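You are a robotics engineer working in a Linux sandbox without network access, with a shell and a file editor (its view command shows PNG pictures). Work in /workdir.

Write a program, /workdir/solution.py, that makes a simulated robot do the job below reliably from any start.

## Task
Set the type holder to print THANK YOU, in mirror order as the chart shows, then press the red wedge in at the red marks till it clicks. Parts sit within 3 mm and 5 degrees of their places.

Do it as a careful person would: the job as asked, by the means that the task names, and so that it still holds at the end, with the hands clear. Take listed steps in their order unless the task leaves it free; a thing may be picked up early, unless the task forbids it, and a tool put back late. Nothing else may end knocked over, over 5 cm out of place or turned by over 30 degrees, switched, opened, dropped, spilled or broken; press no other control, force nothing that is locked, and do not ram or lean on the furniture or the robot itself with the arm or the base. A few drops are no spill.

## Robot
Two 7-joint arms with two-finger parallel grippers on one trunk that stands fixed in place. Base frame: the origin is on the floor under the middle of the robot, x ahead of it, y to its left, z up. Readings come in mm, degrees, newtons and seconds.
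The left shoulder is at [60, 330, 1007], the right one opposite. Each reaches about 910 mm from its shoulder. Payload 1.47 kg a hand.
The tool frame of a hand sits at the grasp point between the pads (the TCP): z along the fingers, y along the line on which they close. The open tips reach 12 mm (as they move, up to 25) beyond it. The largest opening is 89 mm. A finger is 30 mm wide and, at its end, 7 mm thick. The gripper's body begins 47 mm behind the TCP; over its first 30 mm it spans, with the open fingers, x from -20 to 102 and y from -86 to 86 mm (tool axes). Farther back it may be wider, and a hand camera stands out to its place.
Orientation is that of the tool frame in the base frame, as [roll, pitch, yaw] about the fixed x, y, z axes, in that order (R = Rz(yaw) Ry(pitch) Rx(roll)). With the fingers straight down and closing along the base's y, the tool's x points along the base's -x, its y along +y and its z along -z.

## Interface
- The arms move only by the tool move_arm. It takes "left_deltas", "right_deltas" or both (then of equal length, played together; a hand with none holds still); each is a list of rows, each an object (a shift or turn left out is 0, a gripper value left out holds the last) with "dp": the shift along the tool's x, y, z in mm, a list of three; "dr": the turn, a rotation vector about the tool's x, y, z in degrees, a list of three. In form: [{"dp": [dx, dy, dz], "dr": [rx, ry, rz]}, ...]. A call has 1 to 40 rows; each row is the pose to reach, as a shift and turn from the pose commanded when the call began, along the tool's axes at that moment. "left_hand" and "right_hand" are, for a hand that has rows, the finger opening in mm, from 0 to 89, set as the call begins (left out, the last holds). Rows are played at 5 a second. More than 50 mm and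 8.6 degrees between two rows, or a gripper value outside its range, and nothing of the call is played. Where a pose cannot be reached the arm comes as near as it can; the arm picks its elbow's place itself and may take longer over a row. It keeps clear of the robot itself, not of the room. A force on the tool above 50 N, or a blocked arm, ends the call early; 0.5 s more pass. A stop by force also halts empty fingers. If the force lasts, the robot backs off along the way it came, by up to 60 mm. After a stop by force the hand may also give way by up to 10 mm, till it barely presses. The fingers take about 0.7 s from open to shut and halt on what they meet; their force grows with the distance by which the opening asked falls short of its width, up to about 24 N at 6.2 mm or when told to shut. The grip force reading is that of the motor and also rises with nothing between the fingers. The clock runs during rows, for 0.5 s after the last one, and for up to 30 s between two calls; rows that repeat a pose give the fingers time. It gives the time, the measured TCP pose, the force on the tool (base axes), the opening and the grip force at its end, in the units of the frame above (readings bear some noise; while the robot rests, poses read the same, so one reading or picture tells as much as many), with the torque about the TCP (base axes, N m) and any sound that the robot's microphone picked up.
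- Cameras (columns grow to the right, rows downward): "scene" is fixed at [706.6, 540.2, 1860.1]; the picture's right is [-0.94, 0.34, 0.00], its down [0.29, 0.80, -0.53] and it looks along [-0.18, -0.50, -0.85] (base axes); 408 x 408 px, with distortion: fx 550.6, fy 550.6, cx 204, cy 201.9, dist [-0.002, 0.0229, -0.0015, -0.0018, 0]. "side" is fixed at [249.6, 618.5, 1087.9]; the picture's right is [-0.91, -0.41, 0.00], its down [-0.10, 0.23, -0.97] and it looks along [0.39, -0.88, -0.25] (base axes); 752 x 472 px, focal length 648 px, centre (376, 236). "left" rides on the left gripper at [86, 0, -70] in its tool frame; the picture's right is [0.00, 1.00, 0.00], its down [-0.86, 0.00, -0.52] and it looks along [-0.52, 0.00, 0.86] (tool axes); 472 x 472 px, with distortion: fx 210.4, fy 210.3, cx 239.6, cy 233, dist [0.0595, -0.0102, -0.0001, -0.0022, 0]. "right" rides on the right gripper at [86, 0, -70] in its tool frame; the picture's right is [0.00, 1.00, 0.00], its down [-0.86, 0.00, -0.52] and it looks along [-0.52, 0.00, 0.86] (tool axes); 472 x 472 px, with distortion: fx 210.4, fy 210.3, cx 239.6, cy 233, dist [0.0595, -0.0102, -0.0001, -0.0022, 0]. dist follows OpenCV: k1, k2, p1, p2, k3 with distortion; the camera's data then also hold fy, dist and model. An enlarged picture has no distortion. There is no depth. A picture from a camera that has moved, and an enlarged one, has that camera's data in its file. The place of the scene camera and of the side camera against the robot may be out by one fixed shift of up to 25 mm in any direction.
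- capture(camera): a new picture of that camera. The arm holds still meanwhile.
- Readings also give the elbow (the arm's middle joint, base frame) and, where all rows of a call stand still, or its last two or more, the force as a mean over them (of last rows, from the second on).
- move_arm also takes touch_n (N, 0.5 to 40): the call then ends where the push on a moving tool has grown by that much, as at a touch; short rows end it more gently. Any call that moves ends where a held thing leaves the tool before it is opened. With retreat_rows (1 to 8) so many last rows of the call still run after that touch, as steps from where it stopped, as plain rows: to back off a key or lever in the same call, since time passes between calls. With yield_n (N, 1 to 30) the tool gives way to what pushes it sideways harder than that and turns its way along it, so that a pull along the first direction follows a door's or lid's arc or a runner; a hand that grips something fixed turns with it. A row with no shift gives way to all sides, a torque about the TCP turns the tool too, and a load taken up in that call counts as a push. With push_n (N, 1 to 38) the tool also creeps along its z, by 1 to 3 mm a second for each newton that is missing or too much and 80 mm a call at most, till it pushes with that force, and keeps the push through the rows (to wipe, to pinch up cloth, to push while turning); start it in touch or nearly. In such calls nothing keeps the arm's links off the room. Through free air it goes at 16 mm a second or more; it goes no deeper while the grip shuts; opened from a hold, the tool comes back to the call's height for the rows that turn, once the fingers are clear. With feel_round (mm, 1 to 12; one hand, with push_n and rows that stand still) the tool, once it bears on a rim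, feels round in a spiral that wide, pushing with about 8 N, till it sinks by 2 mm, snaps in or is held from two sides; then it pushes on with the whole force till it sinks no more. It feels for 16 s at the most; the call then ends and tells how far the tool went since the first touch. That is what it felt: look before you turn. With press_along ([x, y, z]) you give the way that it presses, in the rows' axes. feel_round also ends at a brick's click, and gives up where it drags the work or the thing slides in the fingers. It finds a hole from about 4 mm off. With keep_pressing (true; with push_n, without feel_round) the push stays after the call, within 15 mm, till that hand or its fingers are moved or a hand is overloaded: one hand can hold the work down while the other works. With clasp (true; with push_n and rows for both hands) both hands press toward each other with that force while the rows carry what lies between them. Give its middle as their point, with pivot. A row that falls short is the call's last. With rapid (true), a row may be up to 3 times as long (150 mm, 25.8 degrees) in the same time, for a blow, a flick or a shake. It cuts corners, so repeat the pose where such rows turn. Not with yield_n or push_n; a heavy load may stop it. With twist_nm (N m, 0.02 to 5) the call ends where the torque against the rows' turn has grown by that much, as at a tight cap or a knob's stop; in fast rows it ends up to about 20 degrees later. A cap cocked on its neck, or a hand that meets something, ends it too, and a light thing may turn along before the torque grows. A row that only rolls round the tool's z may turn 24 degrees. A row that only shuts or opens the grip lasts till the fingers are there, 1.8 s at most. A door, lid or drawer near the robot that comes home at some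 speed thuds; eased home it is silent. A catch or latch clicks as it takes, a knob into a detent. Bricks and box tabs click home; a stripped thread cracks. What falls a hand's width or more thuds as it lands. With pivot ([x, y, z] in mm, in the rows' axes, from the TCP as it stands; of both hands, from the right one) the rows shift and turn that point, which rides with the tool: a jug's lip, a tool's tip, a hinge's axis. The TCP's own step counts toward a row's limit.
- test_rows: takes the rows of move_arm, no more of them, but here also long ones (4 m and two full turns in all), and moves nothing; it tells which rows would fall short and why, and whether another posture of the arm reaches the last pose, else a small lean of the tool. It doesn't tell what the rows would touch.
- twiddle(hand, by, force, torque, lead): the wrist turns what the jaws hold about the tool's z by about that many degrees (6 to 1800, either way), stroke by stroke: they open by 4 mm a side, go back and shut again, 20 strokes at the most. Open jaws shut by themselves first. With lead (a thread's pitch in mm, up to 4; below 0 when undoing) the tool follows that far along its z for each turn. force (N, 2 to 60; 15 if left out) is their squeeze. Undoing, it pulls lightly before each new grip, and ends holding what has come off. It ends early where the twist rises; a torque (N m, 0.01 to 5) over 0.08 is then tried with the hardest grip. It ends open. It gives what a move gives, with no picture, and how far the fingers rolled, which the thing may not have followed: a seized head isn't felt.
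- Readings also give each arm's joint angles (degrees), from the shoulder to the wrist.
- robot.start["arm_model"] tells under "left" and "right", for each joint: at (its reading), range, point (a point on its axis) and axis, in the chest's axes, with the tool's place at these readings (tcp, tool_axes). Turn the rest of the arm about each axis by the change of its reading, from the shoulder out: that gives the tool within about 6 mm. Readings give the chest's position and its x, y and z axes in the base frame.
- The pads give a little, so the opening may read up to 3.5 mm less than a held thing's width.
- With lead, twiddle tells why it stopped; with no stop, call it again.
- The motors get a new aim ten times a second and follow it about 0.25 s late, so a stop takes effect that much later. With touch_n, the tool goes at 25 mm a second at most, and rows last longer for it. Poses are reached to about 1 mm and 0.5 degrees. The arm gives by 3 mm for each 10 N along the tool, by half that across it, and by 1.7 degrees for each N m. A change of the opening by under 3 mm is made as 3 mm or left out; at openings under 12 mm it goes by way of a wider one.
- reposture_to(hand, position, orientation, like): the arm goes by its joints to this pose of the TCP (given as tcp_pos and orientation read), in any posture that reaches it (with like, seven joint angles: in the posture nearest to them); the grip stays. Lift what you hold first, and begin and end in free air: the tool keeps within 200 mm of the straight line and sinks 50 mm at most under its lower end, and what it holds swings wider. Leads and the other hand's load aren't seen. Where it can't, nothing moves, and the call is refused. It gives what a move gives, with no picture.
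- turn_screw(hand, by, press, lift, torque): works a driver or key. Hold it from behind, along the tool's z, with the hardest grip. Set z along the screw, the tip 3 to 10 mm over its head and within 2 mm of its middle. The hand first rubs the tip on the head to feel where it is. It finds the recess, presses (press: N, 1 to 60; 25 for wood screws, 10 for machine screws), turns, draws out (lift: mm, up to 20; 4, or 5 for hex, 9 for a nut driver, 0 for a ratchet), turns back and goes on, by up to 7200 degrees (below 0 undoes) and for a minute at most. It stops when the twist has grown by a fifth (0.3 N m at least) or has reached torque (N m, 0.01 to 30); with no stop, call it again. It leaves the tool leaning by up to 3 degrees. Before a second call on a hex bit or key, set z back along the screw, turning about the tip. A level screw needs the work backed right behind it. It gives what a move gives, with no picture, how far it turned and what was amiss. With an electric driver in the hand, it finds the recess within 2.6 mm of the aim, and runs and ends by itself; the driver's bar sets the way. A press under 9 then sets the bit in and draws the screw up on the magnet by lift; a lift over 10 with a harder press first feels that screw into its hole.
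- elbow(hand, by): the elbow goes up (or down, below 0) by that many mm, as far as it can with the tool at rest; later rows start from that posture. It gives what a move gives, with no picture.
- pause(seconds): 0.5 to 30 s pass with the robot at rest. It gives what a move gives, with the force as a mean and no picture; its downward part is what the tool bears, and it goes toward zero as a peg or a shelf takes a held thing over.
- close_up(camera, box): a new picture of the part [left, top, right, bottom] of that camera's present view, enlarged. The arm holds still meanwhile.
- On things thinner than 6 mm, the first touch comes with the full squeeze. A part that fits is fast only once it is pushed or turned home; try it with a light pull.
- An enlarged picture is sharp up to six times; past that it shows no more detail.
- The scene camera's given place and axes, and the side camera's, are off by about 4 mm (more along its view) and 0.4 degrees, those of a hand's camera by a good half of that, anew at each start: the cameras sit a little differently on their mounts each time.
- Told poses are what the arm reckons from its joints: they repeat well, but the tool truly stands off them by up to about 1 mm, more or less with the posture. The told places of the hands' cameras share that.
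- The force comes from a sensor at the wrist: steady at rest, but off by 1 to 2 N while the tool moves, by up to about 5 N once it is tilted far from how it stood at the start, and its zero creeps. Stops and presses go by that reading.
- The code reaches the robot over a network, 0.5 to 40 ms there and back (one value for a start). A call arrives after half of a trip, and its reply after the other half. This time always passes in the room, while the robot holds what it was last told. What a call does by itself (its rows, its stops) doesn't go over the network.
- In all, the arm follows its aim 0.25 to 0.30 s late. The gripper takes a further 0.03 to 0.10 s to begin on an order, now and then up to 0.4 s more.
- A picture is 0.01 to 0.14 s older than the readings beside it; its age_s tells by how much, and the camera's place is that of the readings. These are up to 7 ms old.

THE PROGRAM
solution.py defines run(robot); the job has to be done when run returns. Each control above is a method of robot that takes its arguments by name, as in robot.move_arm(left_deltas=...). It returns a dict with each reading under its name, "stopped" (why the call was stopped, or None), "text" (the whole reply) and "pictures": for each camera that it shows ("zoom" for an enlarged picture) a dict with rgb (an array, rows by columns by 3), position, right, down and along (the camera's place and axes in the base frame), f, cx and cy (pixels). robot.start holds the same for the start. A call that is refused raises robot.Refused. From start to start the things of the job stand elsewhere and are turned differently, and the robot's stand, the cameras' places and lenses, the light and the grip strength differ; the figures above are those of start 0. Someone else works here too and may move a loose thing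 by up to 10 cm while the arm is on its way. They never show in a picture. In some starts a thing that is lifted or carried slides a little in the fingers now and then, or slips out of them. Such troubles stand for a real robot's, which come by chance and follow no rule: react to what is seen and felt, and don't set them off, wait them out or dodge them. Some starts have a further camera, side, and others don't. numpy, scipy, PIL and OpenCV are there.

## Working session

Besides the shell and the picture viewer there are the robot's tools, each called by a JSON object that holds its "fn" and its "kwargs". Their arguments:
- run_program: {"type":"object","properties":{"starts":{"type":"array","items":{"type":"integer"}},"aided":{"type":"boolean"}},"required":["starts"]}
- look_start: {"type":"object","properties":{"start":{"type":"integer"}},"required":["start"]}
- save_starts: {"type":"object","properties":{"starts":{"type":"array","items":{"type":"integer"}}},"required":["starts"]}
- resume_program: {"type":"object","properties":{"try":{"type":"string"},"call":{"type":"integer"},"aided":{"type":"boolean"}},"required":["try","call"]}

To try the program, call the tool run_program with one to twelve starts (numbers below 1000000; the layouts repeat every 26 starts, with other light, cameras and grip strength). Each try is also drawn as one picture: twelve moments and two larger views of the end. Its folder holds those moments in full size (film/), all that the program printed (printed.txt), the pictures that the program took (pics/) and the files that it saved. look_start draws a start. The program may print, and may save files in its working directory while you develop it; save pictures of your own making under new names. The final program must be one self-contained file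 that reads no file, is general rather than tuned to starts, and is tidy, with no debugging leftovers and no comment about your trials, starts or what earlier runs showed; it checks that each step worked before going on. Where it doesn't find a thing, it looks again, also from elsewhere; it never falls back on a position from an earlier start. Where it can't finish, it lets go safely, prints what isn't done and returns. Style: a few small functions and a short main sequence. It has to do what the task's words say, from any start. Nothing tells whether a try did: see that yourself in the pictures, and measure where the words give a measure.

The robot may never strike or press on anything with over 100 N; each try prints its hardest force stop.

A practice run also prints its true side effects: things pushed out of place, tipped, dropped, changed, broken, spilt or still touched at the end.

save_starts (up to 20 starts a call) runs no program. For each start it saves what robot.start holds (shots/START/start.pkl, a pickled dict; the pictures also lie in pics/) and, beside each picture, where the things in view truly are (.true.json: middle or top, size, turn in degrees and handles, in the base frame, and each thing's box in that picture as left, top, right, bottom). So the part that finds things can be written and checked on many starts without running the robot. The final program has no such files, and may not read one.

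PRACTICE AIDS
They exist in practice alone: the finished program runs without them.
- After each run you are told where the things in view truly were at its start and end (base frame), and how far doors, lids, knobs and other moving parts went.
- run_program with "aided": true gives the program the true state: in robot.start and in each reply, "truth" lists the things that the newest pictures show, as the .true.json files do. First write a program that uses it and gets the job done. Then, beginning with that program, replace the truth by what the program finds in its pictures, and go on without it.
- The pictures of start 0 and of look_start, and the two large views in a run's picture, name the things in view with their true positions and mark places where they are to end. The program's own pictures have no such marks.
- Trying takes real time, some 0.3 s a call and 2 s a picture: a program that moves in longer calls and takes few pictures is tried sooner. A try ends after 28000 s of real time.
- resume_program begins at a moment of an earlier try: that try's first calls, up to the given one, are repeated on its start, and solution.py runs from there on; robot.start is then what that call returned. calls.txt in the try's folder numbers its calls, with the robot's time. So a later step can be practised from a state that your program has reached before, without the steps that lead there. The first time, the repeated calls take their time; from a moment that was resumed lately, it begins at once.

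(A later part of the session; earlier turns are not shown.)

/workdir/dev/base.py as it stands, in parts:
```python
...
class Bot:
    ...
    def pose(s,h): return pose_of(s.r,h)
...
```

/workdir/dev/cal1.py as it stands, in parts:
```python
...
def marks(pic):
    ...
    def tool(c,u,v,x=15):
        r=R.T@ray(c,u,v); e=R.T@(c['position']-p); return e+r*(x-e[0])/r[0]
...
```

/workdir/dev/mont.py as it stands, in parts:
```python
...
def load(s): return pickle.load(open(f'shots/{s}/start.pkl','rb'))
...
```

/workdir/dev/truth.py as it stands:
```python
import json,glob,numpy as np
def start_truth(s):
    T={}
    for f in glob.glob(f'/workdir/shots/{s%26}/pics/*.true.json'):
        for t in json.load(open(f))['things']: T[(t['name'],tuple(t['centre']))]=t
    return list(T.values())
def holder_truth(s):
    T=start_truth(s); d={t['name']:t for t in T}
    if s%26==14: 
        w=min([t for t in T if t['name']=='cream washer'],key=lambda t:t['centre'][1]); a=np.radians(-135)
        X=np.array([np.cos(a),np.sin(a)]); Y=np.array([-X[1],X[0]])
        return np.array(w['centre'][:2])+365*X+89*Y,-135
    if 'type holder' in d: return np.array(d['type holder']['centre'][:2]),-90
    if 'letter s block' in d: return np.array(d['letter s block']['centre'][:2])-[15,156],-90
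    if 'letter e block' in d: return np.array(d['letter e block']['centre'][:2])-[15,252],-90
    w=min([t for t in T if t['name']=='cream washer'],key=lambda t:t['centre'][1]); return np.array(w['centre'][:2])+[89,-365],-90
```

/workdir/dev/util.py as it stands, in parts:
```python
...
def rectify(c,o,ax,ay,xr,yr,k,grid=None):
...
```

View /workdir/v/a.png

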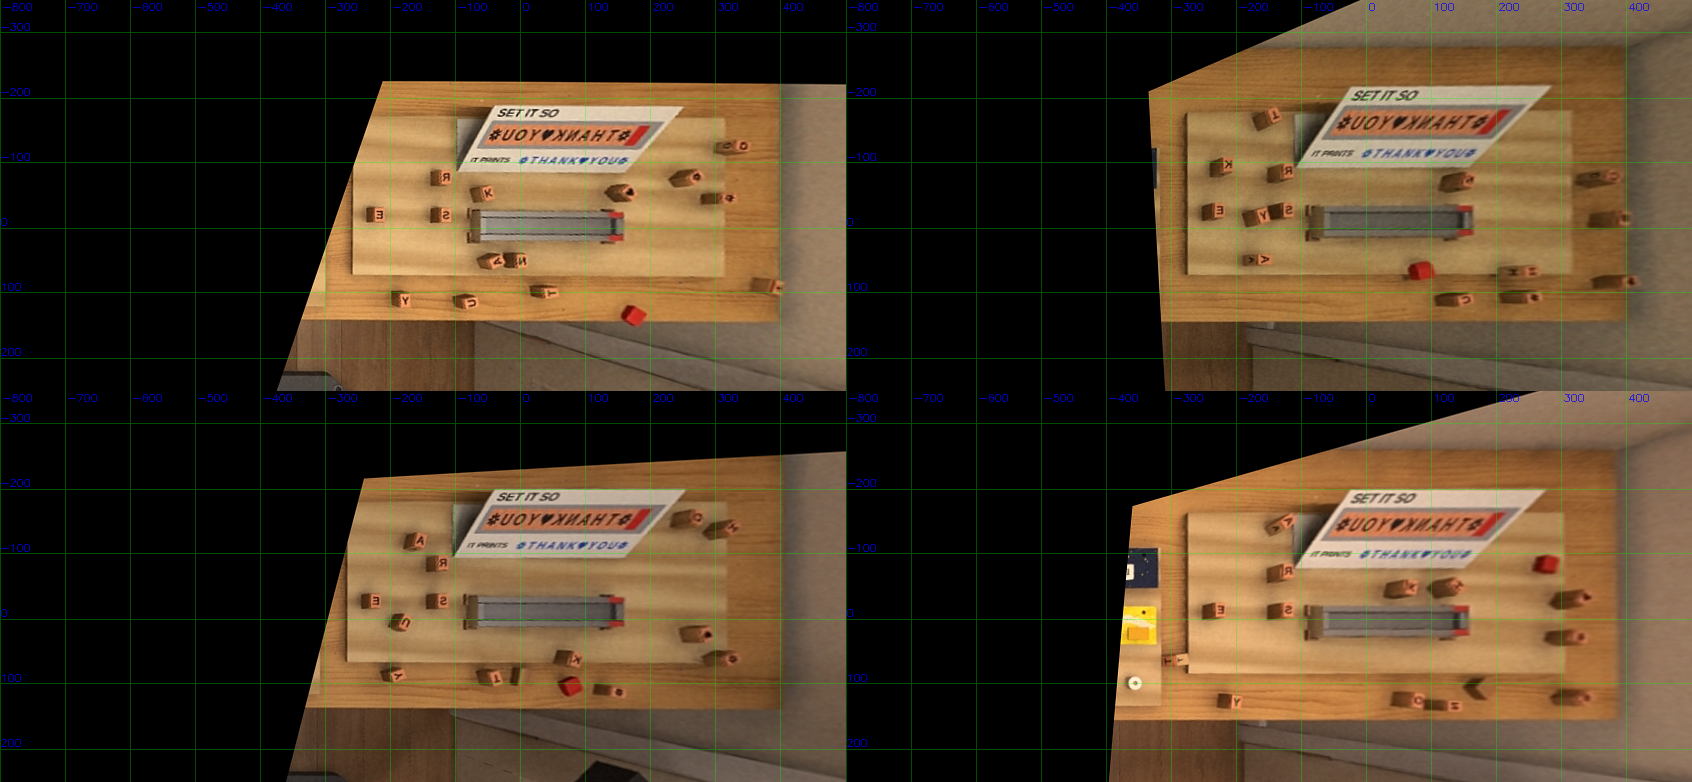

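```bash
cd /workdir; cat > dev/f1.py <<'E'
import sys; sys.path.insert(0,'dev')
from util import *
res=pickle.load(open('dev/cal1.pkl','rb'))
def fix(pic,pose,x):
    c=dict(pic); R=pose[1]; Q=R@Rot.from_rotvec(x[3:6],degrees=True).as_matrix()@R.T
    c['position']=pic['position']+R@x[:3]
    for k in ('right','down','along'): c[k]=Q@pic[k]
    return c
ims=[]
for s in (29,1):
    D=pickle.load(open(f'runs/008_start{s}/cal.pkl','rb')); F=[d for d in D if d['tag']=='finger']
    row=[]
    for d in F[1:3]:
        c=fix(d['pic'],d['pose'],res[s]); p,R=d['pose']; w=d['w']; print(w,{k:v for k,v in d['pic'].items() if k!='rgb'})
        c['rgb']=(255*(c['rgb']/255.)**0.5).astype(np.uint8)
        row.append(rectify(c,p+R@[15,w/2,0],R[:,1],-R[:,2],(-10,20),(-30,15),16,grid=5))
        row.append(rectify(c,p+R@[0,w/2,0],-R[:,0],-R[:,2],(-20,20),(-30,15),16,grid=5))
    ims.append(np.hstack(row))
cv2.imwrite('v/a.png',cv2.resize(np.vstack(ims),None,fx=0.8,fy=0.8,interpolation=cv2.INTER_AREA))
E
python3 dev/f1.py
```

```text
60.0 {'position': array([ 587.1, -196.7,  923.1]), 'right': array([1., 0., 0.]), 'down': array([-0.  , -0.86,  0.52]), 'along': array([ 0.  , -0.52, -0.86]), 'f': 421.5, 'cx': 234.3, 'cy': 184.4, 'age_s': 0.11}
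32.0 {'position': array([ 588.8, -195.8,  923.1]), 'right': array([ 1.  ,  0.  , -0.01]), 'down': array([ 0.  , -0.86,  0.52]), 'along': array([-0.  , -0.52, -0.86]), 'f': 832.3, 'cx': 233.9, 'cy': 130.6, 'age_s': 0.107}
59.9 {'position': array([ 644. , -219.9,  923.2]), 'right': array([1., 0., 0.]), 'down': array([ 0.  , -0.86,  0.52]), 'along': array([ 0.  , -0.52, -0.86]), 'f': 421.5, 'cx': 234.3, 'cy': 184.4, 'age_s': 0.042}
32.1 {'position': array([ 644. , -219.9,  923.2]), 'right': array([1., 0., 0.]), 'down': array([ 0.  , -0.86,  0.52]), 'along': array([ 0.  , -0.52, -0.86]), 'f': 832.3, 'cx': 233.9, 'cy': 130.6, 'age_s': 0.015}
```

View /workdir/v/a.png

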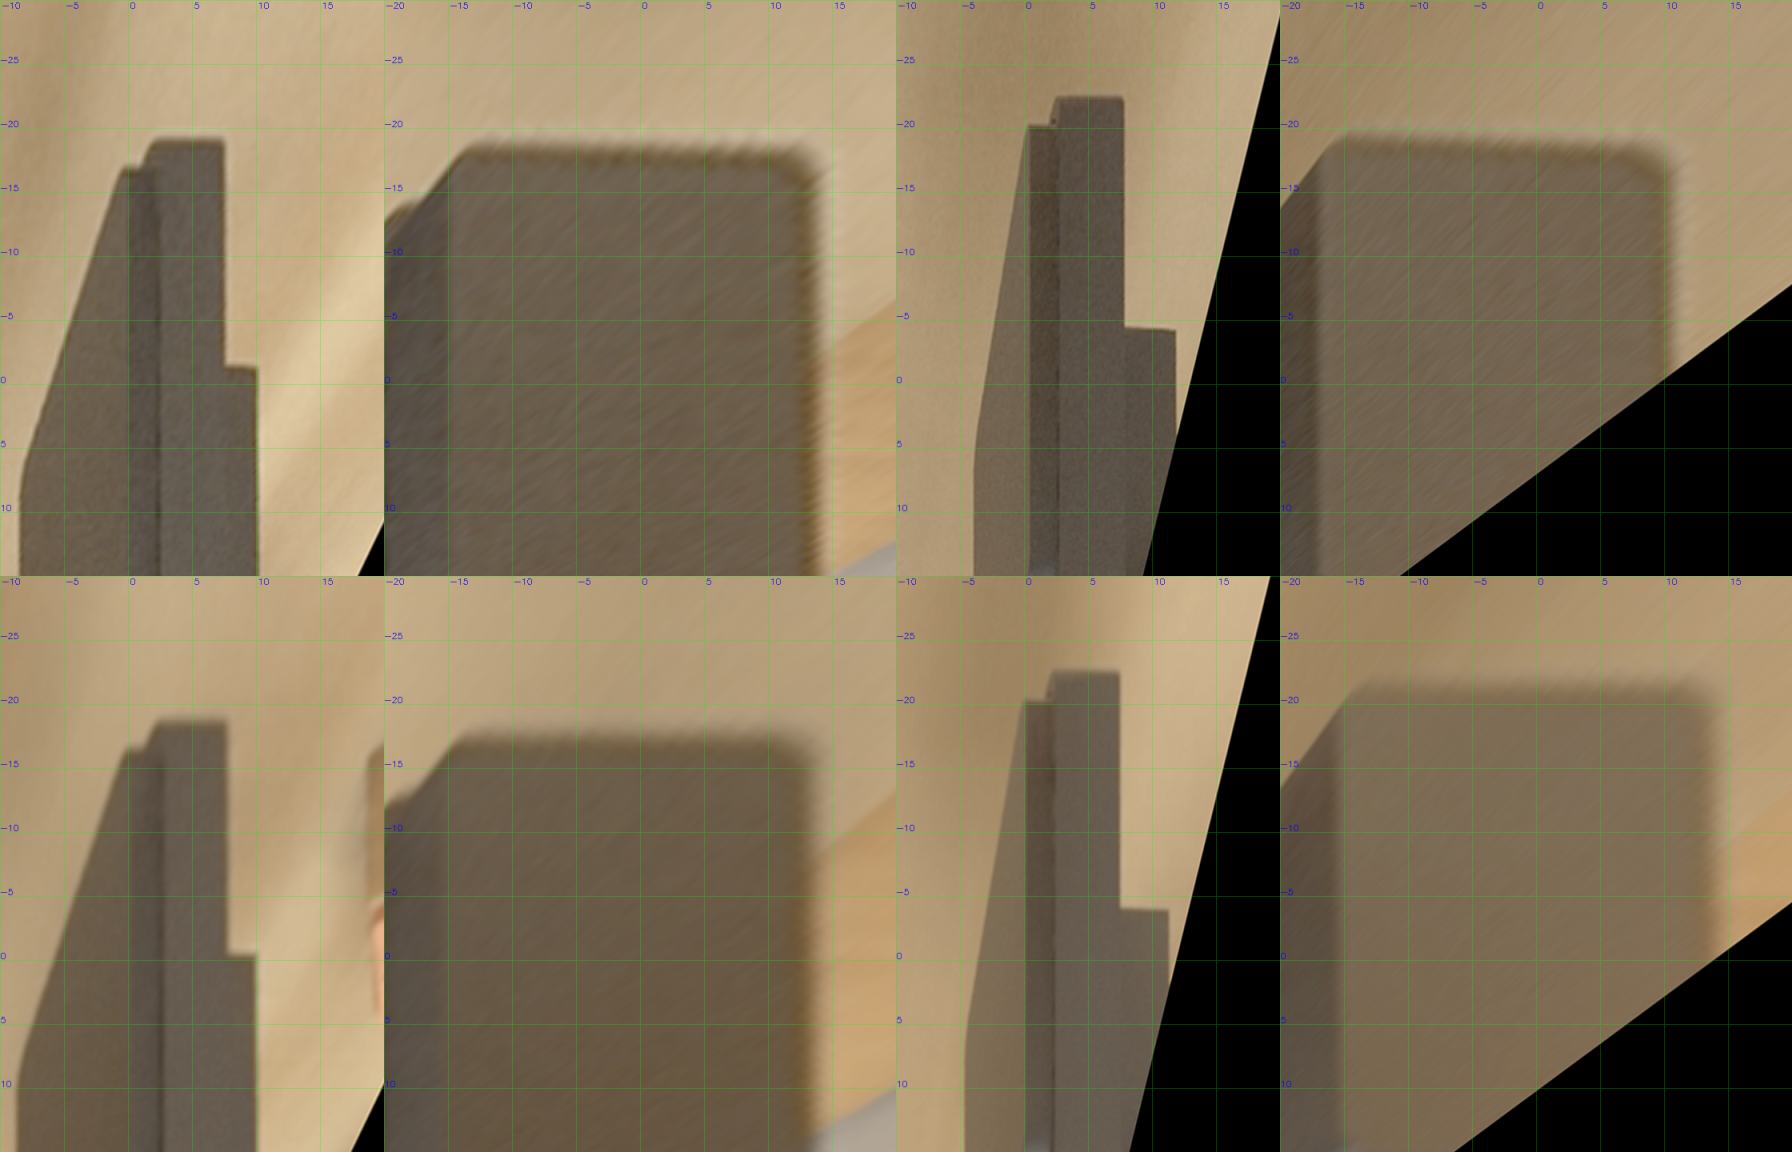

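```bash
mkdir -p /workdir/src && cd /workdir && cat > src/a_geom.py <<'E'
"""Set the type holder to print THANK YOU and lock the line with the red wedge.

Lengths are mm, angles degrees, poses 4x4 matrices in the base frame. A piece's frame sits at its
middle, with x along the line of type and z toward its printing face (the wedge: toward its head).
The holder's frame sits at the middle of its top, with x toward the red marks.
"""
import functools
import itertools

import cv2
import numpy as np
from numpy.linalg import inv, norm
from scipy.spatial import ConvexHull
from scipy.spatial.transform import Rotation


class Trouble(Exception):
    """A step did not work."""


# ---------------------------------------------------------------- geometry

def frame(axes, origin):
    T = np.eye(4)
    T[:3, :3], T[:3, 3] = axes, origin
    return T


def pose(x=0, y=0, z=0, yaw=0, pitch=0, roll=0):
    return frame(Rotation.from_euler('xyz', [roll, pitch, yaw], degrees=True).as_matrix(), [x, y, z])


def apply(T, points):
    return np.asarray(points, float) @ T[:3, :3].T + T[:3, 3]


def unit(v):
    return v / (norm(v, axis=-1, keepdims=True) + 1e-9)


def turn_of(T):
    return Rotation.from_matrix(T[:3, :3]).as_rotvec(degrees=True)


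def grid(*ticks):
    return np.array(list(itertools.product(*ticks)), float)


def spread(low, high, step):
    return np.linspace(low, high, int(np.ceil(norm(np.subtract(high, low)) / step)) + 1)


def skin(spans, step):
    """Points all over the surface of a box."""
    points = grid(*(spread(low, high, step) for low, high in spans))
    return points[np.isclose(points[:, :, None], spans).any((1, 2))]


class Solid:
    """A convex body, given by its corners."""

    def __init__(self, *corners):
        self.corners = np.vstack(corners)
        self.planes = np.unique(ConvexHull(self.corners).equations.round(6), axis=0)

    def moved(self, T):
        return Solid(apply(T, self.corners))

    def heights(self, points):
        """How far the points lie outside each face."""
        return points @ self.planes[:, :3].T + self.planes[:, 3]

    def distance(self, points):
        return self.heights(points).max(-1)

    def hides(self, eye, points):
        """Whether the lines of sight to the points pass through the body."""
        first, last = self.heights(eye) + 0.05, self.heights(points) + 0.05
        crossing = first / (first - last + 1e-9)
        enters = np.where(first > last, crossing, 0).max(-1)
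        leaves = np.where(first < last, crossing, 1).min(-1)
        return np.maximum(enters, 0) < np.minimum(leaves, 1)

    @functools.cached_property
    def edges(self):
        """Points along the edges, each with its edge's direction."""
        on_face, rows = abs(self.heights(self.corners)) < 0.01, []
        for a, b in itertools.combinations(on_face.T, 2):
            if (a & b).sum() == 2:
                start, end = self.corners[a & b]
                rows += [(point, unit(end - start)) for point in spread(start, end, 1.5)[1:-1]]
        return np.array(rows)


def box(*spans):
    return Solid(grid(*spans))


def outline(solids, eye):
    """The edge points of a group of solids that can be seen from the eye."""
    edges = np.vstack([solid.edges for solid in solids])
    behind = edges[:, 0] + 0.3 * unit(eye - edges[:, 0]) * 0
    return edges[~np.any([solid.hides(eye, behind) for solid in solids], axis=0)]
E
cat > src/b_parts.py <<'E'


# ---------------------------------------------------------------- the parts

HOLDER_TOP = 773
BOARD_TOP, TABLE_TOP, CHANNEL_FLOOR = -24, -33, -11
BOARD = box((-280, 280), (-75, 165), (TABLE_TOP, BOARD_TOP))
HOLDER = box((-104, 104), (-21, 21), (BOARD_TOP, 0))
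RED_MARKS = [box((82, 102), (side * 13.7, side * 20.7), (-1, 0.1)) for side in (-1, 1)]
CHART = Solid(grid((-125, 125), (80, 160), [BOARD_TOP]), grid((-125, 125), [160], [58]))
DOWNWARD = pose(roll=180)
E
cat > src/c_view.py <<'E'


# ---------------------------------------------------------------- pictures

class View:
    """An enlarged picture, in log colours, with its camera's pose."""

    def __init__(self, picture, shift=(0, 0, 0)):
        self.colours = np.log(cv2.GaussianBlur(picture['rgb'].astype(np.float32), (0, 0), 0.8) + 6)
        self.axes = np.array([picture['right'], picture['down'], picture['along']])
        self.eye = np.add(picture['position'], shift)
        self.focal, self.centre = picture['f'], np.array([picture['cx'], picture['cy']])

    def pixels(self, points):
        local = (points - self.eye) @ self.axes.T
        return self.centre + self.focal * local[..., :2] / np.maximum(local[..., 2:], 1e-3)

    def shows(self, points):
        pixels = self.pixels(points)
        return ((pixels > 2) & (pixels < self.colours.shape[0] - 3)).all(-1)

    def on_level(self, pixel, height):
        ray = np.append((pixel - self.centre) / self.focal, 1) @ self.axes
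        return self.eye + ray * (height - self.eye[2]) / ray[2]

    def sample(self, points):
        """The colours at a table of points."""
        return cv2.remap(self.colours, self.pixels(points).astype(np.float32), None, cv2.INTER_LINEAR,
                         borderMode=cv2.BORDER_REPLICATE)

    def flatten(self, T, xs, ys):
        """The picture as it would lie on the xy plane of the frame T."""
        return self.sample(apply(T, np.dstack(np.broadcast_arrays(xs[None, :], ys[:, None], 0))))


def warmth(colours):
    return colours[..., 0] - colours[..., 2]


def redness(colours):
    """Below zero for wood, near zero for grey and for the printing pads, far above for red."""
    return colours[..., 0] - 2 * colours[..., 1] + colours[..., 2]


def edge_steps(view, edges, T, reach):
    """For edge points at pose T: their places, the way across the edge, and the colour steps along that way."""
    points, along = apply(T, edges[:, 0]), edges[:, 1] @ T[:3, :3].T
    across = unit(np.cross(points - view.eye, along))
    offsets = np.linspace(-reach, reach, 21)
    probes = points[:, None] + offsets[:, None] * across[:, None]
    half = max(0.3, reach / 6) * across[:, None]
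    steps = sum(view.sample(probes + half + slide * along[:, None]) - view.sample(probes - half + slide * along[:, None])
                for slide in (-0.5, 0, 0.5))
    return points, across, offsets, norm(steps, axis=-1) / 3 * view.shows(points)[:, None]


def fit_edges(views, edges_from, T, freedoms, reaches=(2, 1.2, 0.8, 0.6)):
    """Pull a model onto the edges in the views. Returns its pose and the share of its edges that were found.

    edges_from(eye) gives the model's visible edge points; the rows of freedoms are the motions
    (shift, turn) that it may make.
    """
    for reach in reaches:
        rows, gaps, weights = [], [], []
        for view in views:
            points, across, offsets, steps = edge_steps(view, edges_from(apply(inv(T), view.eye)), T, reach)
            peaks = (steps / (steps.max(1, keepdims=True) + 1e-6) * np.exp(-0.5 * (offsets / reach) ** 2)) ** 12
            rows.append(np.hstack([across, np.cross(points - T[:3, 3], across)]) @ freedoms.T)
            gaps.append(peaks @ offsets / (peaks.sum(1) + 1e-12))
            weights.append(np.minimum(np.ptp(steps, axis=1) / 0.12, 1))
        rows, gaps, weights = np.vstack(rows), np.hstack(gaps), np.hstack(weights)
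        motion = np.zeros(len(freedoms))
        for scale in (1, 0.5, 0.3):
            trust = weights / (1 + ((gaps - rows @ motion) / (scale * reach)) ** 2) ** 2
            motion = np.linalg.solve((rows.T * trust) @ rows + 0.05 * np.eye(len(motion)), (rows.T * trust) @ gaps)
        shift, turn = np.split(motion @ freedoms, 2)
        T = frame(Rotation.from_rotvec(turn).as_matrix() @ T[:3, :3], T[:3, 3] + shift)
    return T, trust.mean()


SHIFTS, SLIDING, LEVEL, FREE = np.eye(6)[:3], np.eye(6)[[0, 1, 5]], np.eye(6)[[0, 1, 2, 5]], np.eye(6)


def match_holder(view, guess, reach, step, yaws):
    """Search a picture for the holder's colours: grey on wood, with two red marks. Returns a score and a pose."""
    xs, ys = np.arange(-124, 125, step), np.arange(-44, 45, step)
    plan = np.dstack(np.broadcast_arrays(xs[None, :], ys[:, None], -0.5))
    model = np.where((HOLDER.distance(plan) < 0)[..., None], (0.2, 0), (1, -0.3))
    model[np.any([mark.distance(plan) < 0 for mark in RED_MARKS], axis=0)] = (1.2, 1.2)
    found = []
    for yaw in yaws:
        T = guess @ pose(yaw=yaw)
        colours = view.flatten(T, np.arange(-124 - reach, 125 + reach, step), np.arange(-44 - reach, 45 + reach, step))
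        tones = np.dstack([warmth(colours), redness(colours)]).clip(-0.5, 1.2)
        _, score, _, place = cv2.minMaxLoc(cv2.matchTemplate(tones, model.astype(np.float32), cv2.TM_CCOEFF_NORMED))
        found.append((score, T @ pose(*(np.array(place) * step - reach))))
    return max(found, key=lambda pair: pair[0])
E
cat > dev/t1.py <<'E'
import sys,time; sys.path.insert(0,'dev')
from truth import *
import pickle
exec(''.join(open(f'src/{f}.py').read() for f in ('a_geom','b_parts','c_view')))
for s in range(26):
    S=pickle.load(open(f'shots/{s}/start.pkl','rb'))
    try: H,A=holder_truth(s)
    except Exception: H,A=np.zeros(2),0
    t=time.time(); sc,T=match_holder(View(S['pictures']['scene']),pose(600,-200,773),500,4,range(0,360,5))
    print(s,round(sc,2),(T[:2,3]-H).round(0),round(turn_of(T)[2]-A),round(time.time()-t,1))
E
python3 dev/t1.py
```

```text
0 0.9 [  1. -23.] 0 0.7
1 0.9 [  3. -21.] 0 0.7
2 0.71 [-3.  1.] 0 0.7
3 0.85 [-7.  3.] 0 0.7
4 0.9 [  5. -11.] 0 0.7
5 0.91 [ 13. -19.] 0 0.7
6 0.92 [ 3. -7.] 0 0.7
7 0.89 [ 9. -9.] 0 0.7
8 0.9 [1. 9.] 0 0.7
9 0.88 [-7.  1.] 0 0.7
10 0.89 [ -1. -13.] 0 0.7
11 0.91 [ 5. -1.] 0 0.7
12 0.9 [-7. -1.] 0 0.7
13 0.9 [ 9. -7.] 0 0.7
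14 0.9 [ -7. -19.] 0 0.7
15 0.88 [-15. -11.] 0 0.7
16 0.9 [ -1. -15.] 0 0.7
17 0.86 [ 676. -128.] -90 0.7
18 0.89 [ -1. -13.] 0 0.7
19 0.89 [  9. -35.] 0 0.7
20 0.91 [-13. -11.] 0 0.7
21 0.9 [ -5. -13.] 0 0.7
22 0.93 [-15. -11.] 0 0.7
23 0.89 [ 11. -13.] 0 0.7
24 0.88 [ 5. 13.] 0 0.7
25 0.89 [-1. -7.] 0 0.7
```

```bash
cd /workdir && cat > src/d_arm.py <<'E'


# ---------------------------------------------------------------- the arms

CAMERA = pose(86, 0, -70) @ frame([[0, -0.856, -0.517], [1, 0, 0], [0, -0.517, 0.856]], 0)
HAND_BODY = np.vstack([skin(spans, 12) for spans in (
    ((-26, 26), (-51, 51), (-75, -46)), ((-37, 37), (-51, 51), (-150, -75)), ((-56, -32), (-16, 16), (-122, -83)),
    ((75, 104), (-13, 13), (-100, -68)), ((104, 110), (-13, 13), (-92, -80)), ((37, 75), (-6, 6), (-125, -100)))])


def tip_length(opening):
    return np.interp(opening, (0, 22, 32, 45, 60, 89), (24.3, 25, 24.8, 23.3, 21.3, 12))


@functools.cache
def finger_points(opening):
    inner, tip = opening / 2, tip_length(opening)
    finger = np.vstack([skin(((-15, 15), (inner, inner + 7.4), (tip - 44, tip)), 4),
                        skin(((-8.5, 8.5), (inner + 7, inner + 13), (tip - 44, tip - 10)), 5),
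                        skin(((-13, 13), (inner, inner + 30), (tip - 60, tip - 44)), 8),
                        skin(((-13, 13), (inner + 30, inner + 52), (tip - 85, tip - 58)), 8)])
    return np.vstack([finger, finger * (1, -1, 1)])


def gap(points, solids):
    return np.min([solid.distance(points) for solid in solids], axis=0)


def hand_gap(T, opening, solids):
    """The room left round the hand; its body is given 6 mm more than the fingers."""
    return min(gap(apply(T, finger_points(opening)), solids).min(), gap(apply(T, HAND_BODY), solids).min() - 6)


class Arm:
    """One arm with its gripper and its camera."""

    def __init__(self, robot, side, scene):
        self.robot, self.side, self.scene = robot, side, scene
        model = robot.start['arm_model'][side]
        chest = frame(np.transpose(robot.start['chest axes']), robot.start['chest position'])
        self.stance, self.limits = np.array(model['at']), np.array(model['range'])
        self.pivots, self.axes = apply(chest, model['point']), unit(np.array(model['axis']) @ chest[:3, :3].T)
        self.stance_tool = chest @ frame(np.transpose(model['tool_axes']), model['tcp'])
        self.rest = pose(*self.pivots[0] + (260, 50, 20), yaw=90) @ DOWNWARD
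        self.lens_error = np.zeros(3)
        self.read(robot.start)
        self.aim = self.tool

    def read(self, reply):
        angles = Rotation.from_euler('xyz', reply[f'{self.side}_orientation'], degrees=True)
        self.tool = frame(angles.as_matrix(), reply[f'{self.side}_tcp_pos'])
        self.joints = np.array(reply[f'{self.side}_joint angles'])
        self.opening = reply[f'{self.side}_grip_width']
        self.force = np.array(reply[f'{self.side}_contact_force'])
        return reply

    def chain(self, joints):
        """For rows of joint angles: the tool poses, and each joint's point and axis."""
        T, pivots, axes = np.tile(np.eye(4), (len(joints), 1, 1)), [], []
        for pivot, axis, angles in zip(self.pivots, self.axes, (joints - self.stance).T):
            pivots.append(T[:, :3, :3] @ pivot + T[:, :3, 3])
            axes.append(T[:, :3, :3] @ axis)
            step = np.tile(np.eye(4), (len(joints), 1, 1))
            step[:, :3, :3] = Rotation.from_rotvec(np.outer(angles, axis), degrees=True).as_matrix()
            step[:, :3, 3] = pivot - step[:, :3, :3] @ pivot
            T = T @ step
        return T @ self.stance_tool, np.stack(pivots, 1), np.stack(axes, 1)

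    def solve(self, T, swings=(0, 20, -20, 40, -40)):
        """The joint angles that reach T, for several swings of the elbow."""
        offset = T[:3, 3] - 150 * T[:3, 2] - self.pivots[0]
        bearing = np.degrees(np.arctan2(offset[1], offset[0])) * self.axes[0, 2]
        joints, moving = np.array([[bearing, 10, swing, 100, 0, 60, 0] for swing in swings], float), [0, 1, 3, 4, 5, 6]
        for _ in range(30):
            tools, pivots, axes = self.chain(joints)
            turns = Rotation.from_matrix(T[:3, :3] @ tools[:, :3, :3].transpose(0, 2, 1)).as_rotvec()
            error = np.hstack([(T[:3, 3] - tools[:, :3, 3]) / 300, turns])
            reached = norm(error, axis=1) < 1e-3
            if reached.all():
                break
            J = np.dstack([np.cross(axes, tools[:, None, :3, 3] - pivots) / 300, axes])[:, moving]
            step = np.linalg.solve(J @ J.transpose(0, 2, 1) + 2e-3 * np.eye(6), J @ error[..., None])[..., 0]
            joints[:, moving] += np.degrees(step / np.maximum(1, abs(step).max(1, keepdims=True) / 0.5))
        joints = (joints + 180) % 360 - 180
        in_range = ((joints > self.limits[:, 0] + 6) & (joints < self.limits[:, 1] - 6)).all(1)
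        return joints[reached & in_range & (joints[:, 3] > 40) & (abs(joints[:, 5]) > 10)]

    def limb_gap(self, joints):
        """For rows of joint angles: the room left round elbow, forearm and wrist, taken as a string of balls."""
        tools, pivots, axes = self.chain(joints)
        outward = np.sign(self.pivots[0, 1]) * axes
        elbow, wrist, flange = pivots[:, 3], pivots[:, 5], tools[:, :3, 3] - 160 * tools[:, :3, 2]
        balls = [(elbow, 62), (elbow + 75 * outward[:, 3], 62), (wrist, 48), (wrist + 62 * outward[:, 5], 47),
                 (flange, 50), (flange - 50 * tools[:, :3, 2], 44), (flange - 95 * tools[:, :3, 2], 46),
                 (0.3 * elbow + 0.7 * wrist + 55 * outward[:, 5], 52), (0.6 * elbow + 0.4 * wrist, 75)]
        return np.min([gap(centres, self.scene.fixtures) - radius for centres, radius in balls], axis=0)

    def posture(self, T):
        """Joint angles that reach T with the arm clear of the room, or None."""
        joints = self.solve(T)
        if len(joints):
            room = self.limb_gap(joints)
            if room.max() > 5:
                return joints[np.argmax(np.minimum(room, 30))]
        return None

    def is_free(self, joints, solids, load):
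        """Whether a series of postures keeps arm, hand and load clear of everything."""
        carried = np.vstack([finger_points(round(self.opening)), HAND_BODY, load])
        swept = np.vstack([apply(T, carried) for T in self.chain(joints)[0]])
        return self.limb_gap(joints).min() > 2 and gap(swept, solids).min() > 5

    def route(self, goal, load):
        """Postures that lead to the goal in free sweeps of the joints: directly, or over raised points."""
        last, solids = self.posture(goal), self.scene.solids()
        if last is None:
            raise Trouble('a pose is out of reach')

        def raised(T):
            inward = unit((self.rest - T)[:3, 3] * (1, 1, 0))
            return [pose(z=45) @ T, pose(*40 * inward + (0, 0, 110)) @ T, pose(*130 * inward + (0, 0, 130)) @ T]

        @functools.cache
        def stop(index):
            return self.joints if index < 0 else last if index == len(vias) else self.posture(vias[index])

        @functools.cache
        def free(a, b):
            return stop(b) is not None and self.is_free(spread(stop(a), stop(b), 3)[1:], solids, load)

        vias = raised(self.aim) + [self.rest] + raised(goal)[::-1]
        for count in range(5):
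            for chosen in itertools.combinations(range(len(vias)), count):
                stops = (-1, *chosen, len(vias))
                if all(free(a, b) for a, b in itertools.pairwise(stops)):
                    return [stop(index) for index in stops]
        raise Trouble('there is no free way to a pose')

    def travel(self, goal, load=np.zeros((0, 3))):
        """Go to a pose through free air; with a load, in short and therefore slow stages."""
        stages = []
        for a, b in itertools.pairwise(self.route(goal, load)):
            length = norm(np.diff(self.chain(spread(a, b, 10))[0][:, :3, 3], axis=0), axis=1).sum()
            stages += list(np.linspace(a, b, 2 + int(length / (120 if len(load) else 300)))[1:])
        for joints, T in zip(stages, [*self.chain(np.array(stages))[0][:-1], goal]):
            try:
                reply = self.read(self.robot.reposture_to(
                    hand=self.side, position=T[:3, 3].tolist(), like=joints.tolist(),
                    orientation=Rotation.from_matrix(T[:3, :3]).as_euler('xyz', degrees=True).tolist()))
            except self.robot.Refused as refusal:
                raise Trouble(f'a move was refused: {refusal}') from None
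            self.aim = self.tool if reply['stopped'] else T
            if reply['stopped']:
                raise Trouble(reply['stopped'])

    def glide(self, goal, step=20, opening=None, hold=2, **options):
        """Move in a straight line, step mm to a row, then hold still for some rows."""
        change = inv(self.aim) @ goal
        shift, turn = change[:3, 3], turn_of(change)
        count = min(38, max(1, int(np.ceil(max(norm(shift) / step, norm(turn) / 6)))))
        rows = [{'dp': (shift * share).tolist(), 'dr': (turn * share).tolist()}
                for share in np.minimum(np.arange(1, count + hold + 1) / count, 1)]
        if opening is not None:
            options[f'{self.side}_hand'] = float(opening)
        reply = self.read(self.robot.move_arm(**{f'{self.side}_deltas': rows}, **options))
        self.aim = self.tool if reply['stopped'] else goal
        return reply

    def grip(self, opening):
        self.glide(self.aim, opening=opening, hold=4)

    def picture(self, left, top, size):
        picture = self.robot.close_up(camera=self.side, box=[left, top, left + size, top + size])['pictures']['zoom']
        return View(picture, self.tool[:3, :3] @ self.lens_error)

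    def close_up(self, point, radius):
        """An enlarged picture of the ball round a point."""
        lens = self.robot.start['pictures'][self.side]
        local = apply(inv(self.tool @ CAMERA), point) - self.lens_error @ CAMERA[:3, :3]
        slant = local[:2] / local[2]
        middle = (lens['cx'], lens['cy']) + lens['f'] * slant * (1 + lens['dist'][0] * slant @ slant)
        size = int(np.clip(2 * radius * lens['f'] * norm(local) / local[2] ** 2, 78, 472))
        return self.picture(*np.clip(middle - size / 2, 0, 472 - size).astype(int).tolist(), size)

    def calibrate(self):
        """Find the camera's true place on its mount from the edges of the fingertips."""
        self.grip(60)
        inner = self.opening / 2
        marks = [(point * (1, side, 1), way) for side in (-1, 1) for start, end, way in (
            ((15, inner + 7.4, 4), (15, inner + 7.4, 16), (0, 0, 1)),
            ((15, inner + 3, 18.9), (15, inner + 6.5, 18.9), (0, 1, 0))) for point in np.linspace(start, end, 12)]
        self.lens_error = np.zeros(3)
        view = self.close_up(apply(self.tool, (15, 0, 12)), 48)
        seen, share = fit_edges([view], lambda eye: np.array(marks), self.tool, SHIFTS, (5, 4, 3, 1.5, 0.8, 0.6))
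        self.lens_error = -apply(inv(self.tool), seen[:3, 3])
        return share > 0.7 and norm(self.lens_error) < 9
E
cat > dev/x_collect.py <<'E'

import pickle
class Scene:
    def __init__(s):
        s.fixtures=[box((380,1000),(-900,900),(0,840))]; s.pieces=[]
    def solids(s): return s.fixtures
    def furnish(s,H,right=366,back=259):
        s.holder=H
        s.fixtures=[x.moved(H) for x in (BOARD,HOLDER,CHART,box((-900,right),(-150,back),(-100,TABLE_TOP)),box((right+8,900),(-900,900),(-800,900)),box((-900,900),(back+8,900),(-800,900)))]
def run(robot):
    np.set_printoptions(precision=2,suppress=True,linewidth=150)
    scene=Scene(); log=[]
    cu=robot.close_up
    def rec(**k):
        r=cu(**k); log.append(dict(tag=tag,side=k['camera'],box=k['box'],pic=r['pictures']['zoom'],truth=r.get('truth'),tool=None if k['camera']=='scene' else arms[k['camera']].tool,lens=None if k['camera']=='scene' else arms[k['camera']].lens_error)); return r
    robot.close_up=rec
    arms={h:Arm(robot,h,scene) for h in ('right','left')}
    tag='scene'
    sc,H=match_holder(View(robot.close_up(camera='scene',box=[0,0,408,408])['pictures']['zoom']),pose(600,-200,773),500,4,range(0,360,5))
    scene.furnish(H,340,240)
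    tag='cal'
    for a in arms.values():
        a.travel(a.rest); ok=a.calibrate(); print(a.side,ok,a.lens_error)
    R=arms['right']; tag='over'
    R.travel(H@pose(0,-50,170,yaw=90)@DOWNWARD); R.glide(R.aim)
    sc,H=match_holder(R.close_up(H[:3,3],170),H,44,2,np.arange(-5,5.1,1)); print(sc,H[:3,3],turn_of(H))
    tag='ends'; views=[]
    for x,yaw in ((60,0),(-60,180),(0,90)):
        R.travel(H@pose(x,-20*(yaw==90),90,yaw=yaw)@DOWNWARD); R.glide(R.aim)
        for e in (-90,90):
            if e*x>=0: views.append(R.close_up(apply(H,(e,0,0)),35))
    def top(eye):
        e=outline([HOLDER]+RED_MARKS,eye); return e[e[:,0,2]>-0.01]
    H,sh=fit_edges(views,top,H,LEVEL,(3,2,1.2,.8,.6)); print(sh,H[:3,3],turn_of(H))
    scene.furnish(H)
    todo=[(190,60,0),(190,-70,90),(190,-50,180),(20,-60,180),(20,60,0),(0,30,90),(-150,-60,180),(-170,-70,90),(-160,60,0),(-170,40,90)]
    for a in arms.values():
        a.grip(0)
        for st in list(todo):
            T=H@pose(st[0],st[1],190,yaw=st[2])@DOWNWARD
            if a.posture(T) is None: continue
            try: a.travel(T)
            except Trouble as e: print(st,e); continue
            todo.remove(st); a.glide(a.aim); tag='tile'
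            tiles=[a.picture(0,0,250),a.picture(222,0,250)]
            tr={(t['name'],tuple(t['centre'])) for l in log[-2:] for t in (l['truth'] or [])}
            tag='close'
            for n,c in tr:
                if ('block' in n or 'wedge' in n) and any(v.shows(np.array(c)) for v in tiles) and norm((c-tiles[0].eye)[:2])<260:
                    a.close_up(np.array(c),30); log[-1]['name']=(n,c)
        a.travel(a.rest)
    print('left',todo,len(log))
    for l in log: l['pic']['rgb']=cv2.imencode('.png',l['pic']['rgb'])[1]
    pickle.dump(dict(log=log,H=H),open('data.pkl','wb'))
E
cat > dev/build.sh <<'E'
#!/bin/bash
cd /workdir; cat src/[a-z]_*.py "$@" > solution.py; python3 -c "import ast;ast.parse(open('solution.py').read())"; wc -l solution.py
E
chmod +x dev/build.sh; dev/build.sh dev/x_collect.py
```

```text
461 solution.py
```

{"fn": "run_program", "kwargs": {"starts": [0], "aided": true}}

```text
start 0: the program crashed; ended at 0 s after 1 calls; force stops 0; side effects: none; picture: runs/009_start0/film.png
truly, at the start (base frame, mm): flower block middle [578.0, -201.0, 762.0], turned -60.0 degrees; letter u block middle [516.0, 24.0, 753.0], turned 15.0 degrees; letter o block middle [511.0, -80.0, 753.0], turned -102.0 degrees; letter y block middle [528.0, 77.0, 753.0], turned -62.0 degrees; heart block middle [608.0, -407.0, 753.0], turned 126.0 degrees; letter k block middle [682.0, -110.0, 762.0], turned -119.0 degrees; letter n block middle [525.0, -238.0, 748.0], turned -54.0 degrees; letter a block middle [740.0, 126.0, 762.0], turned -72.0 degrees; letter h block middle [526.0, -386.0, 748.0], turned 4.0 degrees; letter t block middle [539.0, 118.0, 751.0], turned 89.0 degrees; flower block middle [573.0, -14.0, 762.0],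 turned -145.0 degrees; red wedge middle [727.0, -332.0, 755.0], turned -24.0 degrees; cream washer middle [542.0, 260.0, 758.0], turned -90.0 degrees; type holder middle [631.0, -105.0, 761.0], turned -90.0 degrees; letter e block middle [646.0, 147.0, 762.0], turned -90.0 degrees; letter s block middle [646.0, 51.0, 762.0], turned -90.0 degrees
truly, at the end (base frame, mm): flower block middle [578.0, -201.0, 762.0], turned -60.0 degrees; letter u block middle [516.0, 24.0, 753.0], turned 15.0 degrees; letter o block middle [511.0, -80.0, 753.0], turned -102.0 degrees; letter y block middle [528.0, 77.0, 753.0], turned -62.0 degrees; heart block middle [608.0, -407.0, 753.0], turned 126.0 degrees; letter k block middle [682.0, -110.0, 762.0], turned -119.0 degrees; letter n block middle [525.0, -238.0, 748.0], turned -54.0 degrees; letter a block middle [740.0, 126.0, 762.0], turned -72.0 degrees; letter h block middle [526.0, -386.0, 748.0], turned 4.0 degrees; letter t block middle [539.0, 118.0, 751.0], turned 89.0 degrees; flower block middle [573.0, -14.0, 762.0], turned -145.0 degrees; red wedge middle [727.0, -332.0, 755.0], turned -24.0 degrees; cream washer middle [542.0, 260.0, 758.0], turned -90.0 degrees; type holder middle [631.0, -105.0, 761.0], turned -90.0 degrees; letter e block middle [646.0, 147.0, 762.0], turned -90.0 degrees; letter s block middle [646.0, 51.0, 762.0], turned -90.0 degrees
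Traceback (most recent call last):
  File "solution.py", line 430, in run
    a.travel(a.rest); ok=a.calibrate(); print(a.side,ok,a.lens_error)
    ~~~~~~~~^^^^^^^^
  File "solution.py", line 353, in travel
    for a, b in itertools.pairwise(self.route(goal, load)):
                                   ~~~~~~~~~~^^^^^^^^^^^^
  File "solution.py", line 348, in route
    raise Trouble('there is no free way to a pose')
<run_path>.Trouble: there is no free way to a pose
```

```bash
cd /workdir && python3 - <<'E'
import re
s=open('src/d_arm.py').read()
old=s[s.index("    def is_free("):s.index("    def route(")]
new='''    def is_free(self, joints, solids, load):
        """Whether a sweep through these postures keeps arm, hand and load clear, or takes them no closer."""
        carried = np.vstack([finger_points(round(self.opening)), HAND_BODY, load])
        swept = np.array([apply(T, carried) for T in self.chain(joints)[0]])
        rooms = self.limb_gap(joints) + 3, gap(swept, solids).min(1)
        return all(room.min() > min(5, room[0] - 1) for room in rooms)

'''
s=s.replace(old,new).replace("spread(stop(a), stop(b), 3)[1:]","spread(stop(a), stop(b), 3)")
open('src/d_arm.py','w').write(s)
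E
cat > dev/t2.py <<'E'
import sys,time; sys.path.insert(0,'dev')
from truth import *
import pickle
exec(''.join(open(f'src/{f}.py').read() for f in ('a_geom','b_parts','c_view','d_arm'))+open('dev/x_collect.py').read())
np.set_printoptions(precision=0,suppress=True,linewidth=160)
class Rb: pass
for s in range(26):
    S=pickle.load(open(f'shots/{s}/start.pkl','rb')); r=Rb(); r.start=S
    H,A=holder_truth(s) if s!=17 else (np.array([681,-105]),-90)
    sc=Scene(); sc.furnish(pose(*H,773,yaw=A),340,240); out=[]
    for h in ('right','left'):
        a=Arm(r,h,sc); t=time.time()
        try: rt=a.route(a.rest,np.zeros((0,3))); out+=[h,a.limb_gap(a.joints[None]),len(rt),rt[-1],round(time.time()-t,2)]
        except Trouble as e: out+=[h,a.limb_gap(a.joints[None]),e]
    print(s,H,*out)
E
python3 dev/t2.py
```

```text
0 [ 631. -105.] right [-48.] 3 [-18. -47.  20. 143.  15.  83. -95.] 0.06 left [380.] 2 [-11. -43.   0. 143.  -0.  80.  79.] 0.06
1 [ 681. -155.] right [67.] 2 [-18. -47.  20. 143.  15.  82. -95.] 0.06 left [423.] 2 [-11. -43.   0. 143.   0.  80.  79.] 0.05
2 [ 631. -105.] right [-41.] 2 [-18. -47.  20. 143.  15.  83. -95.] 0.02 left [346.] 2 [-11. -43.   0. 143.  -0.  80.  79.] 0.05
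3 [ 631. -155.] right [-10.] 2 [-18. -47.  20. 143.  15.  82. -95.] 0.05 left [362.] 2 [-11. -43.   0. 143.   0.  80.  79.] 0.05
4 [ 631. -105.] right [123.] 2 [-18. -47.  20. 143.  15.  83. -95.] 0.06 left [342.] 2 [-11. -43.   0. 143.   0.  80.  79.] 0.05
5 [ 631. -205.] right [30.] 2 [ 11. -43.   0. 143.  -0.  80. -79.] 0.05 left [366.] 2 [-11. -43.   0. 143.   0.  80.  79.] 0.05
6 [ 681. -105.] right [-35.] 2 [-18. -47.  20. 143.  15.  83. -95.] 0.02 left [362.] 2 [-11. -43.   0. 143.  -0.  80.  79.] 0.05
7 [ 631. -155.] right [62.] 2 [-18. -47.  20. 143.  15.  82. -95.] 0.06 left [345.] 2 [-11. -43.   0. 143.  -0.  80.  79.] 0.05
8 [ 631. -105.] right [-42.] 3 [-18. -47.  20. 143.  15.  83. -95.] 0.05 left [403.] 2 [-11. -43.   0. 143.   0.  80.  79.] 0.05
9 [ 631. -105.] right [-48.] 2 [-18. -47.  20. 143.  15.  83. -95.] 0.02 left [339.] 2 [-11. -43.   0. 143.   0.  80.  79.] 0.05
10 [ 681. -155.] right [-48.] 2 [-18. -47.  20. 143.  15.  82. -95.] 0.02 left [391.] 2 [-11. -43.   0. 143.   0.  80.  79.] 0.05
11 [ 631. -155.] right [101.] 2 [-18. -47.  20. 143.  15.  83. -95.] 0.05 left [334.] 2 [-11. -43.   0. 143.   0.  80.  79.] 0.05
12 [ 631. -155.] right [111.] 2 [-18. -47.  20. 143.  15.  83. -95.] 0.06 left [324.] 2 [-11. -43.   0. 143.   0.  80.  79.] 0.05
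13 [ 631. -105.] right [-4.] 2 [-18. -47.  20. 143.  15.  83. -95.] 0.06 left [421.] 2 [-11. -43.   0. 143.  -0.  80.  79.] 0.05
14 [ 443. -520.] right [7.] 2 [ -58.  -66.   40.  140.   36.   98. -123.] 0.05 left [365.] 2 [-11. -43.   0. 143.  -0.  80.  79.] 0.05
15 [ 631. -205.] right [157.] 2 [ 11. -43.   0. 143.  -0.  80. -79.] 0.05 left [366.] 2 [-11. -43.   0. 143.   0.  80.  79.] 0.05
16 [ 681. -105.] right [-42.] 2 [-18. -47.  20. 143.  15.  83. -95.] 0.02 left [330.] 2 [-11. -43.   0. 143.  -0.  80.  79.] 0.05
17 [ 681 -105] right [-9.] 2 [-18. -47.  20. 143.  15.  82. -95.] 0.05 left [429.] 2 [-11. -43.   0. 143.  -0.  80.  79.] 0.05
18 [ 681. -155.] right [-44.] there is no free way to a pose left [435.] 2 [-11. -43.   0. 143.   0.  80.  79.] 0.05
19 [ 631. -105.] right [-35.] 2 [-18. -47.  20. 143.  15.  82. -95.] 0.02 left [389.] 2 [-11. -43.   0. 143.  -0.  80.  79.] 0.05
20 [ 681. -205.] right [-8.] 3 [ 11. -43.   0. 143.  -0.  80. -79.] 0.06 left [366.] 2 [-11. -43.   0. 143.   0.  80.  79.] 0.05
21 [ 681. -155.] right [60.] 2 [-18. -47.  20. 143.  15.  82. -95.] 0.05 left [417.] 2 [-11. -43.   0. 143.   0.  80.  79.] 0.05
22 [ 631. -205.] right [-28.] 2 [ 11. -43.   0. 143.   0.  80. -79.] 0.02 left [367.] 2 [-11. -43.   0. 143.  -0.  80.  79.] 0.05
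23 [ 681. -155.] right [64.] 2 [-18. -47.  20. 143.  15.  82. -95.] 0.05 left [414.] 2 [-11. -43.   0. 143.   0.  80.  79.] 0.04
24 [ 631. -105.] right [110.] 2 [-18. -47.  20. 143.  15.  82. -95.] 0.05 left [432.] 2 [-11. -43.   0. 143.  -0.  80.  79.] 0.05
25 [ 681. -205.] right [39.] 2 [ 11. -43.   0. 143.   0.  80. -79.] 0.05 left [397.] 2 [-11. -43.   0. 143.  -0.  80.  79.] 0.05
```

```bash
cd /workdir && sed -i 's/(260, 50, 20)/(330, 50, 20)/; s/vias = raised(self.aim) + \[self.rest\] + raised(goal)\[::-1\]/vias = [self.aim, *raised(self.aim), self.rest, *raised(goal)[::-1]]/' src/d_arm.py && python3 dev/t2.py | cut -c1-150 | sed -n '1p;15p;19p'; python3 dev/t2.py | grep -c way; python3 - <<'E'
import pickle
for s in range(26):
    S=pickle.load(open(f'/workdir/shots/{s}/start.pkl','rb'))
    if s in (0,3,18,20,14): print(s,S['right_tcp_pos'],S['right_joint angles'])
E
```

```text
0 [ 631. -105.] right [-48.] 2 [-16. -31.  20. 134.  10.  76. -91.] 0.02 left [380.] 2 [ -9. -28.   0. 134.  -0.  75.  81.] 0.05
14 [ 443. -520.] right [7.] 2 [  9. -28.   0. 134.   0.  75. -81.] 0.04 left [365.] 2 [ -9. -28.   0. 134.  -0.  75.  81.] 0.05
18 [ 681. -155.] right [-44.] 3 [-16. -30.  20. 133.  10.  76. -91.] 0.19 left [435.] 2 [ -9. -28.   0. 134.   0.  75.  81.] 0.05
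0
0 [422.2, -188.5, 1012.9] [42.3, -18.0, -18.5, 126.7, -6.0, 70.6, -153.4]
3 [453.4, -452.5, 1005.7] [-74.9, -20.6, 50.7, 123.0, 16.8, 71.2, 148.4]
14 [152.1, -609.0, 1055.4] [-65.9, -36.5, -4.1, 134.5, -2.6, 82.1, 111.0]
18 [497.8, -298.4, 1005.3] [77.1, -19.5, -65.1, 117.8, -18.6, 71.5, -160.6]
20 [475.4, -283.0, 1001.2] [74.1, -23.8, -59.0, 122.2, -21.4, 71.9, -155.7]
```

```bash
cd /workdir && dev/build.sh dev/x_collect.py
```

```text
462 solution.py
```

{"fn": "run_program", "kwargs": {"starts": [0], "aided": true}}

```text
start 0: the program ran to its end; ended at 75 s after 119 calls; force stops 0; side effects: none; picture: runs/010_start0/film.png
truly, at the start (base frame, mm): flower block middle [578.0, -201.0, 762.0], turned -60.0 degrees; letter u block middle [516.0, 24.0, 753.0], turned 15.0 degrees; letter o block middle [511.0, -80.0, 753.0], turned -102.0 degrees; letter y block middle [528.0, 77.0, 753.0], turned -62.0 degrees; heart block middle [608.0, -407.0, 753.0], turned 126.0 degrees; letter k block middle [682.0, -110.0, 762.0], turned -119.0 degrees; letter n block middle [525.0, -238.0, 748.0], turned -54.0 degrees; letter a block middle [740.0, 126.0, 762.0], turned -72.0 degrees; letter h block middle [526.0, -386.0, 748.0], turned 4.0 degrees; letter t block middle [539.0, 118.0, 751.0], turned 89.0 degrees; flower block middle [573.0, -14.0, 762.0], turned -145.0 degrees; red wedge middle [727.0, -332.0, 755.0], turned -24.0 degrees; cream washer middle [542.0, 260.0, 758.0], turned -90.0 degrees; type holder middle [631.0, -105.0, 761.0], turned -90.0 degrees; letter e block middle [646.0, 147.0, 762.0], turned -90.0 degrees; letter s block middle [646.0, 51.0, 762.0], turned -90.0 degrees
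truly, at the end (base frame, mm): flower block middle [578.0, -201.0, 762.0], turned -60.0 degrees; letter u block middle [516.0, 24.0, 753.0], turned 15.0 degrees; letter o block middle [511.0, -80.0, 753.0], turned -102.0 degrees; letter y block middle [528.0, 77.0, 753.0], turned -62.0 degrees; heart block middle [608.0, -407.0, 753.0], turned 126.0 degrees; letter k block middle [682.0, -110.0, 762.0], turned -119.0 degrees; letter n block middle [525.0, -238.0, 748.0], turned -54.0 degrees; letter a block middle [740.0, 126.0, 762.0], turned -72.0 degrees; letter h block middle [526.0, -386.0, 748.0], turned 4.0 degrees; letter t block middle [539.0, 118.0, 751.0], turned 89.0 degrees; flower block middle [573.0, -14.0, 762.0], turned -145.0 degrees; red wedge middle [727.0, -332.0, 755.0], turned -24.0 degrees; spacer strip middle [528.0, 449.0, 758.0], turned -90.0 degrees; cream washer middle [542.0, 320.0, 758.0], turned -90.0 degrees; cream washer middle [542.0, 260.0, 758.0], turned -90.0 degrees; spacer strip middle [572.0, 449.0, 758.0], turned -90.0 degrees
right False [-2.51 -2.89 -1.41]
left True [-1.82  2.73  2.85]
0.9243966341018677 [ 632. -104.  773.] [ -0.  -0. -90.]
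0.12675359270261527 [ 631.03 -104.66  773.84] [  0.     0.   -89.78]
left [(-160, 60, 0)] 82
```

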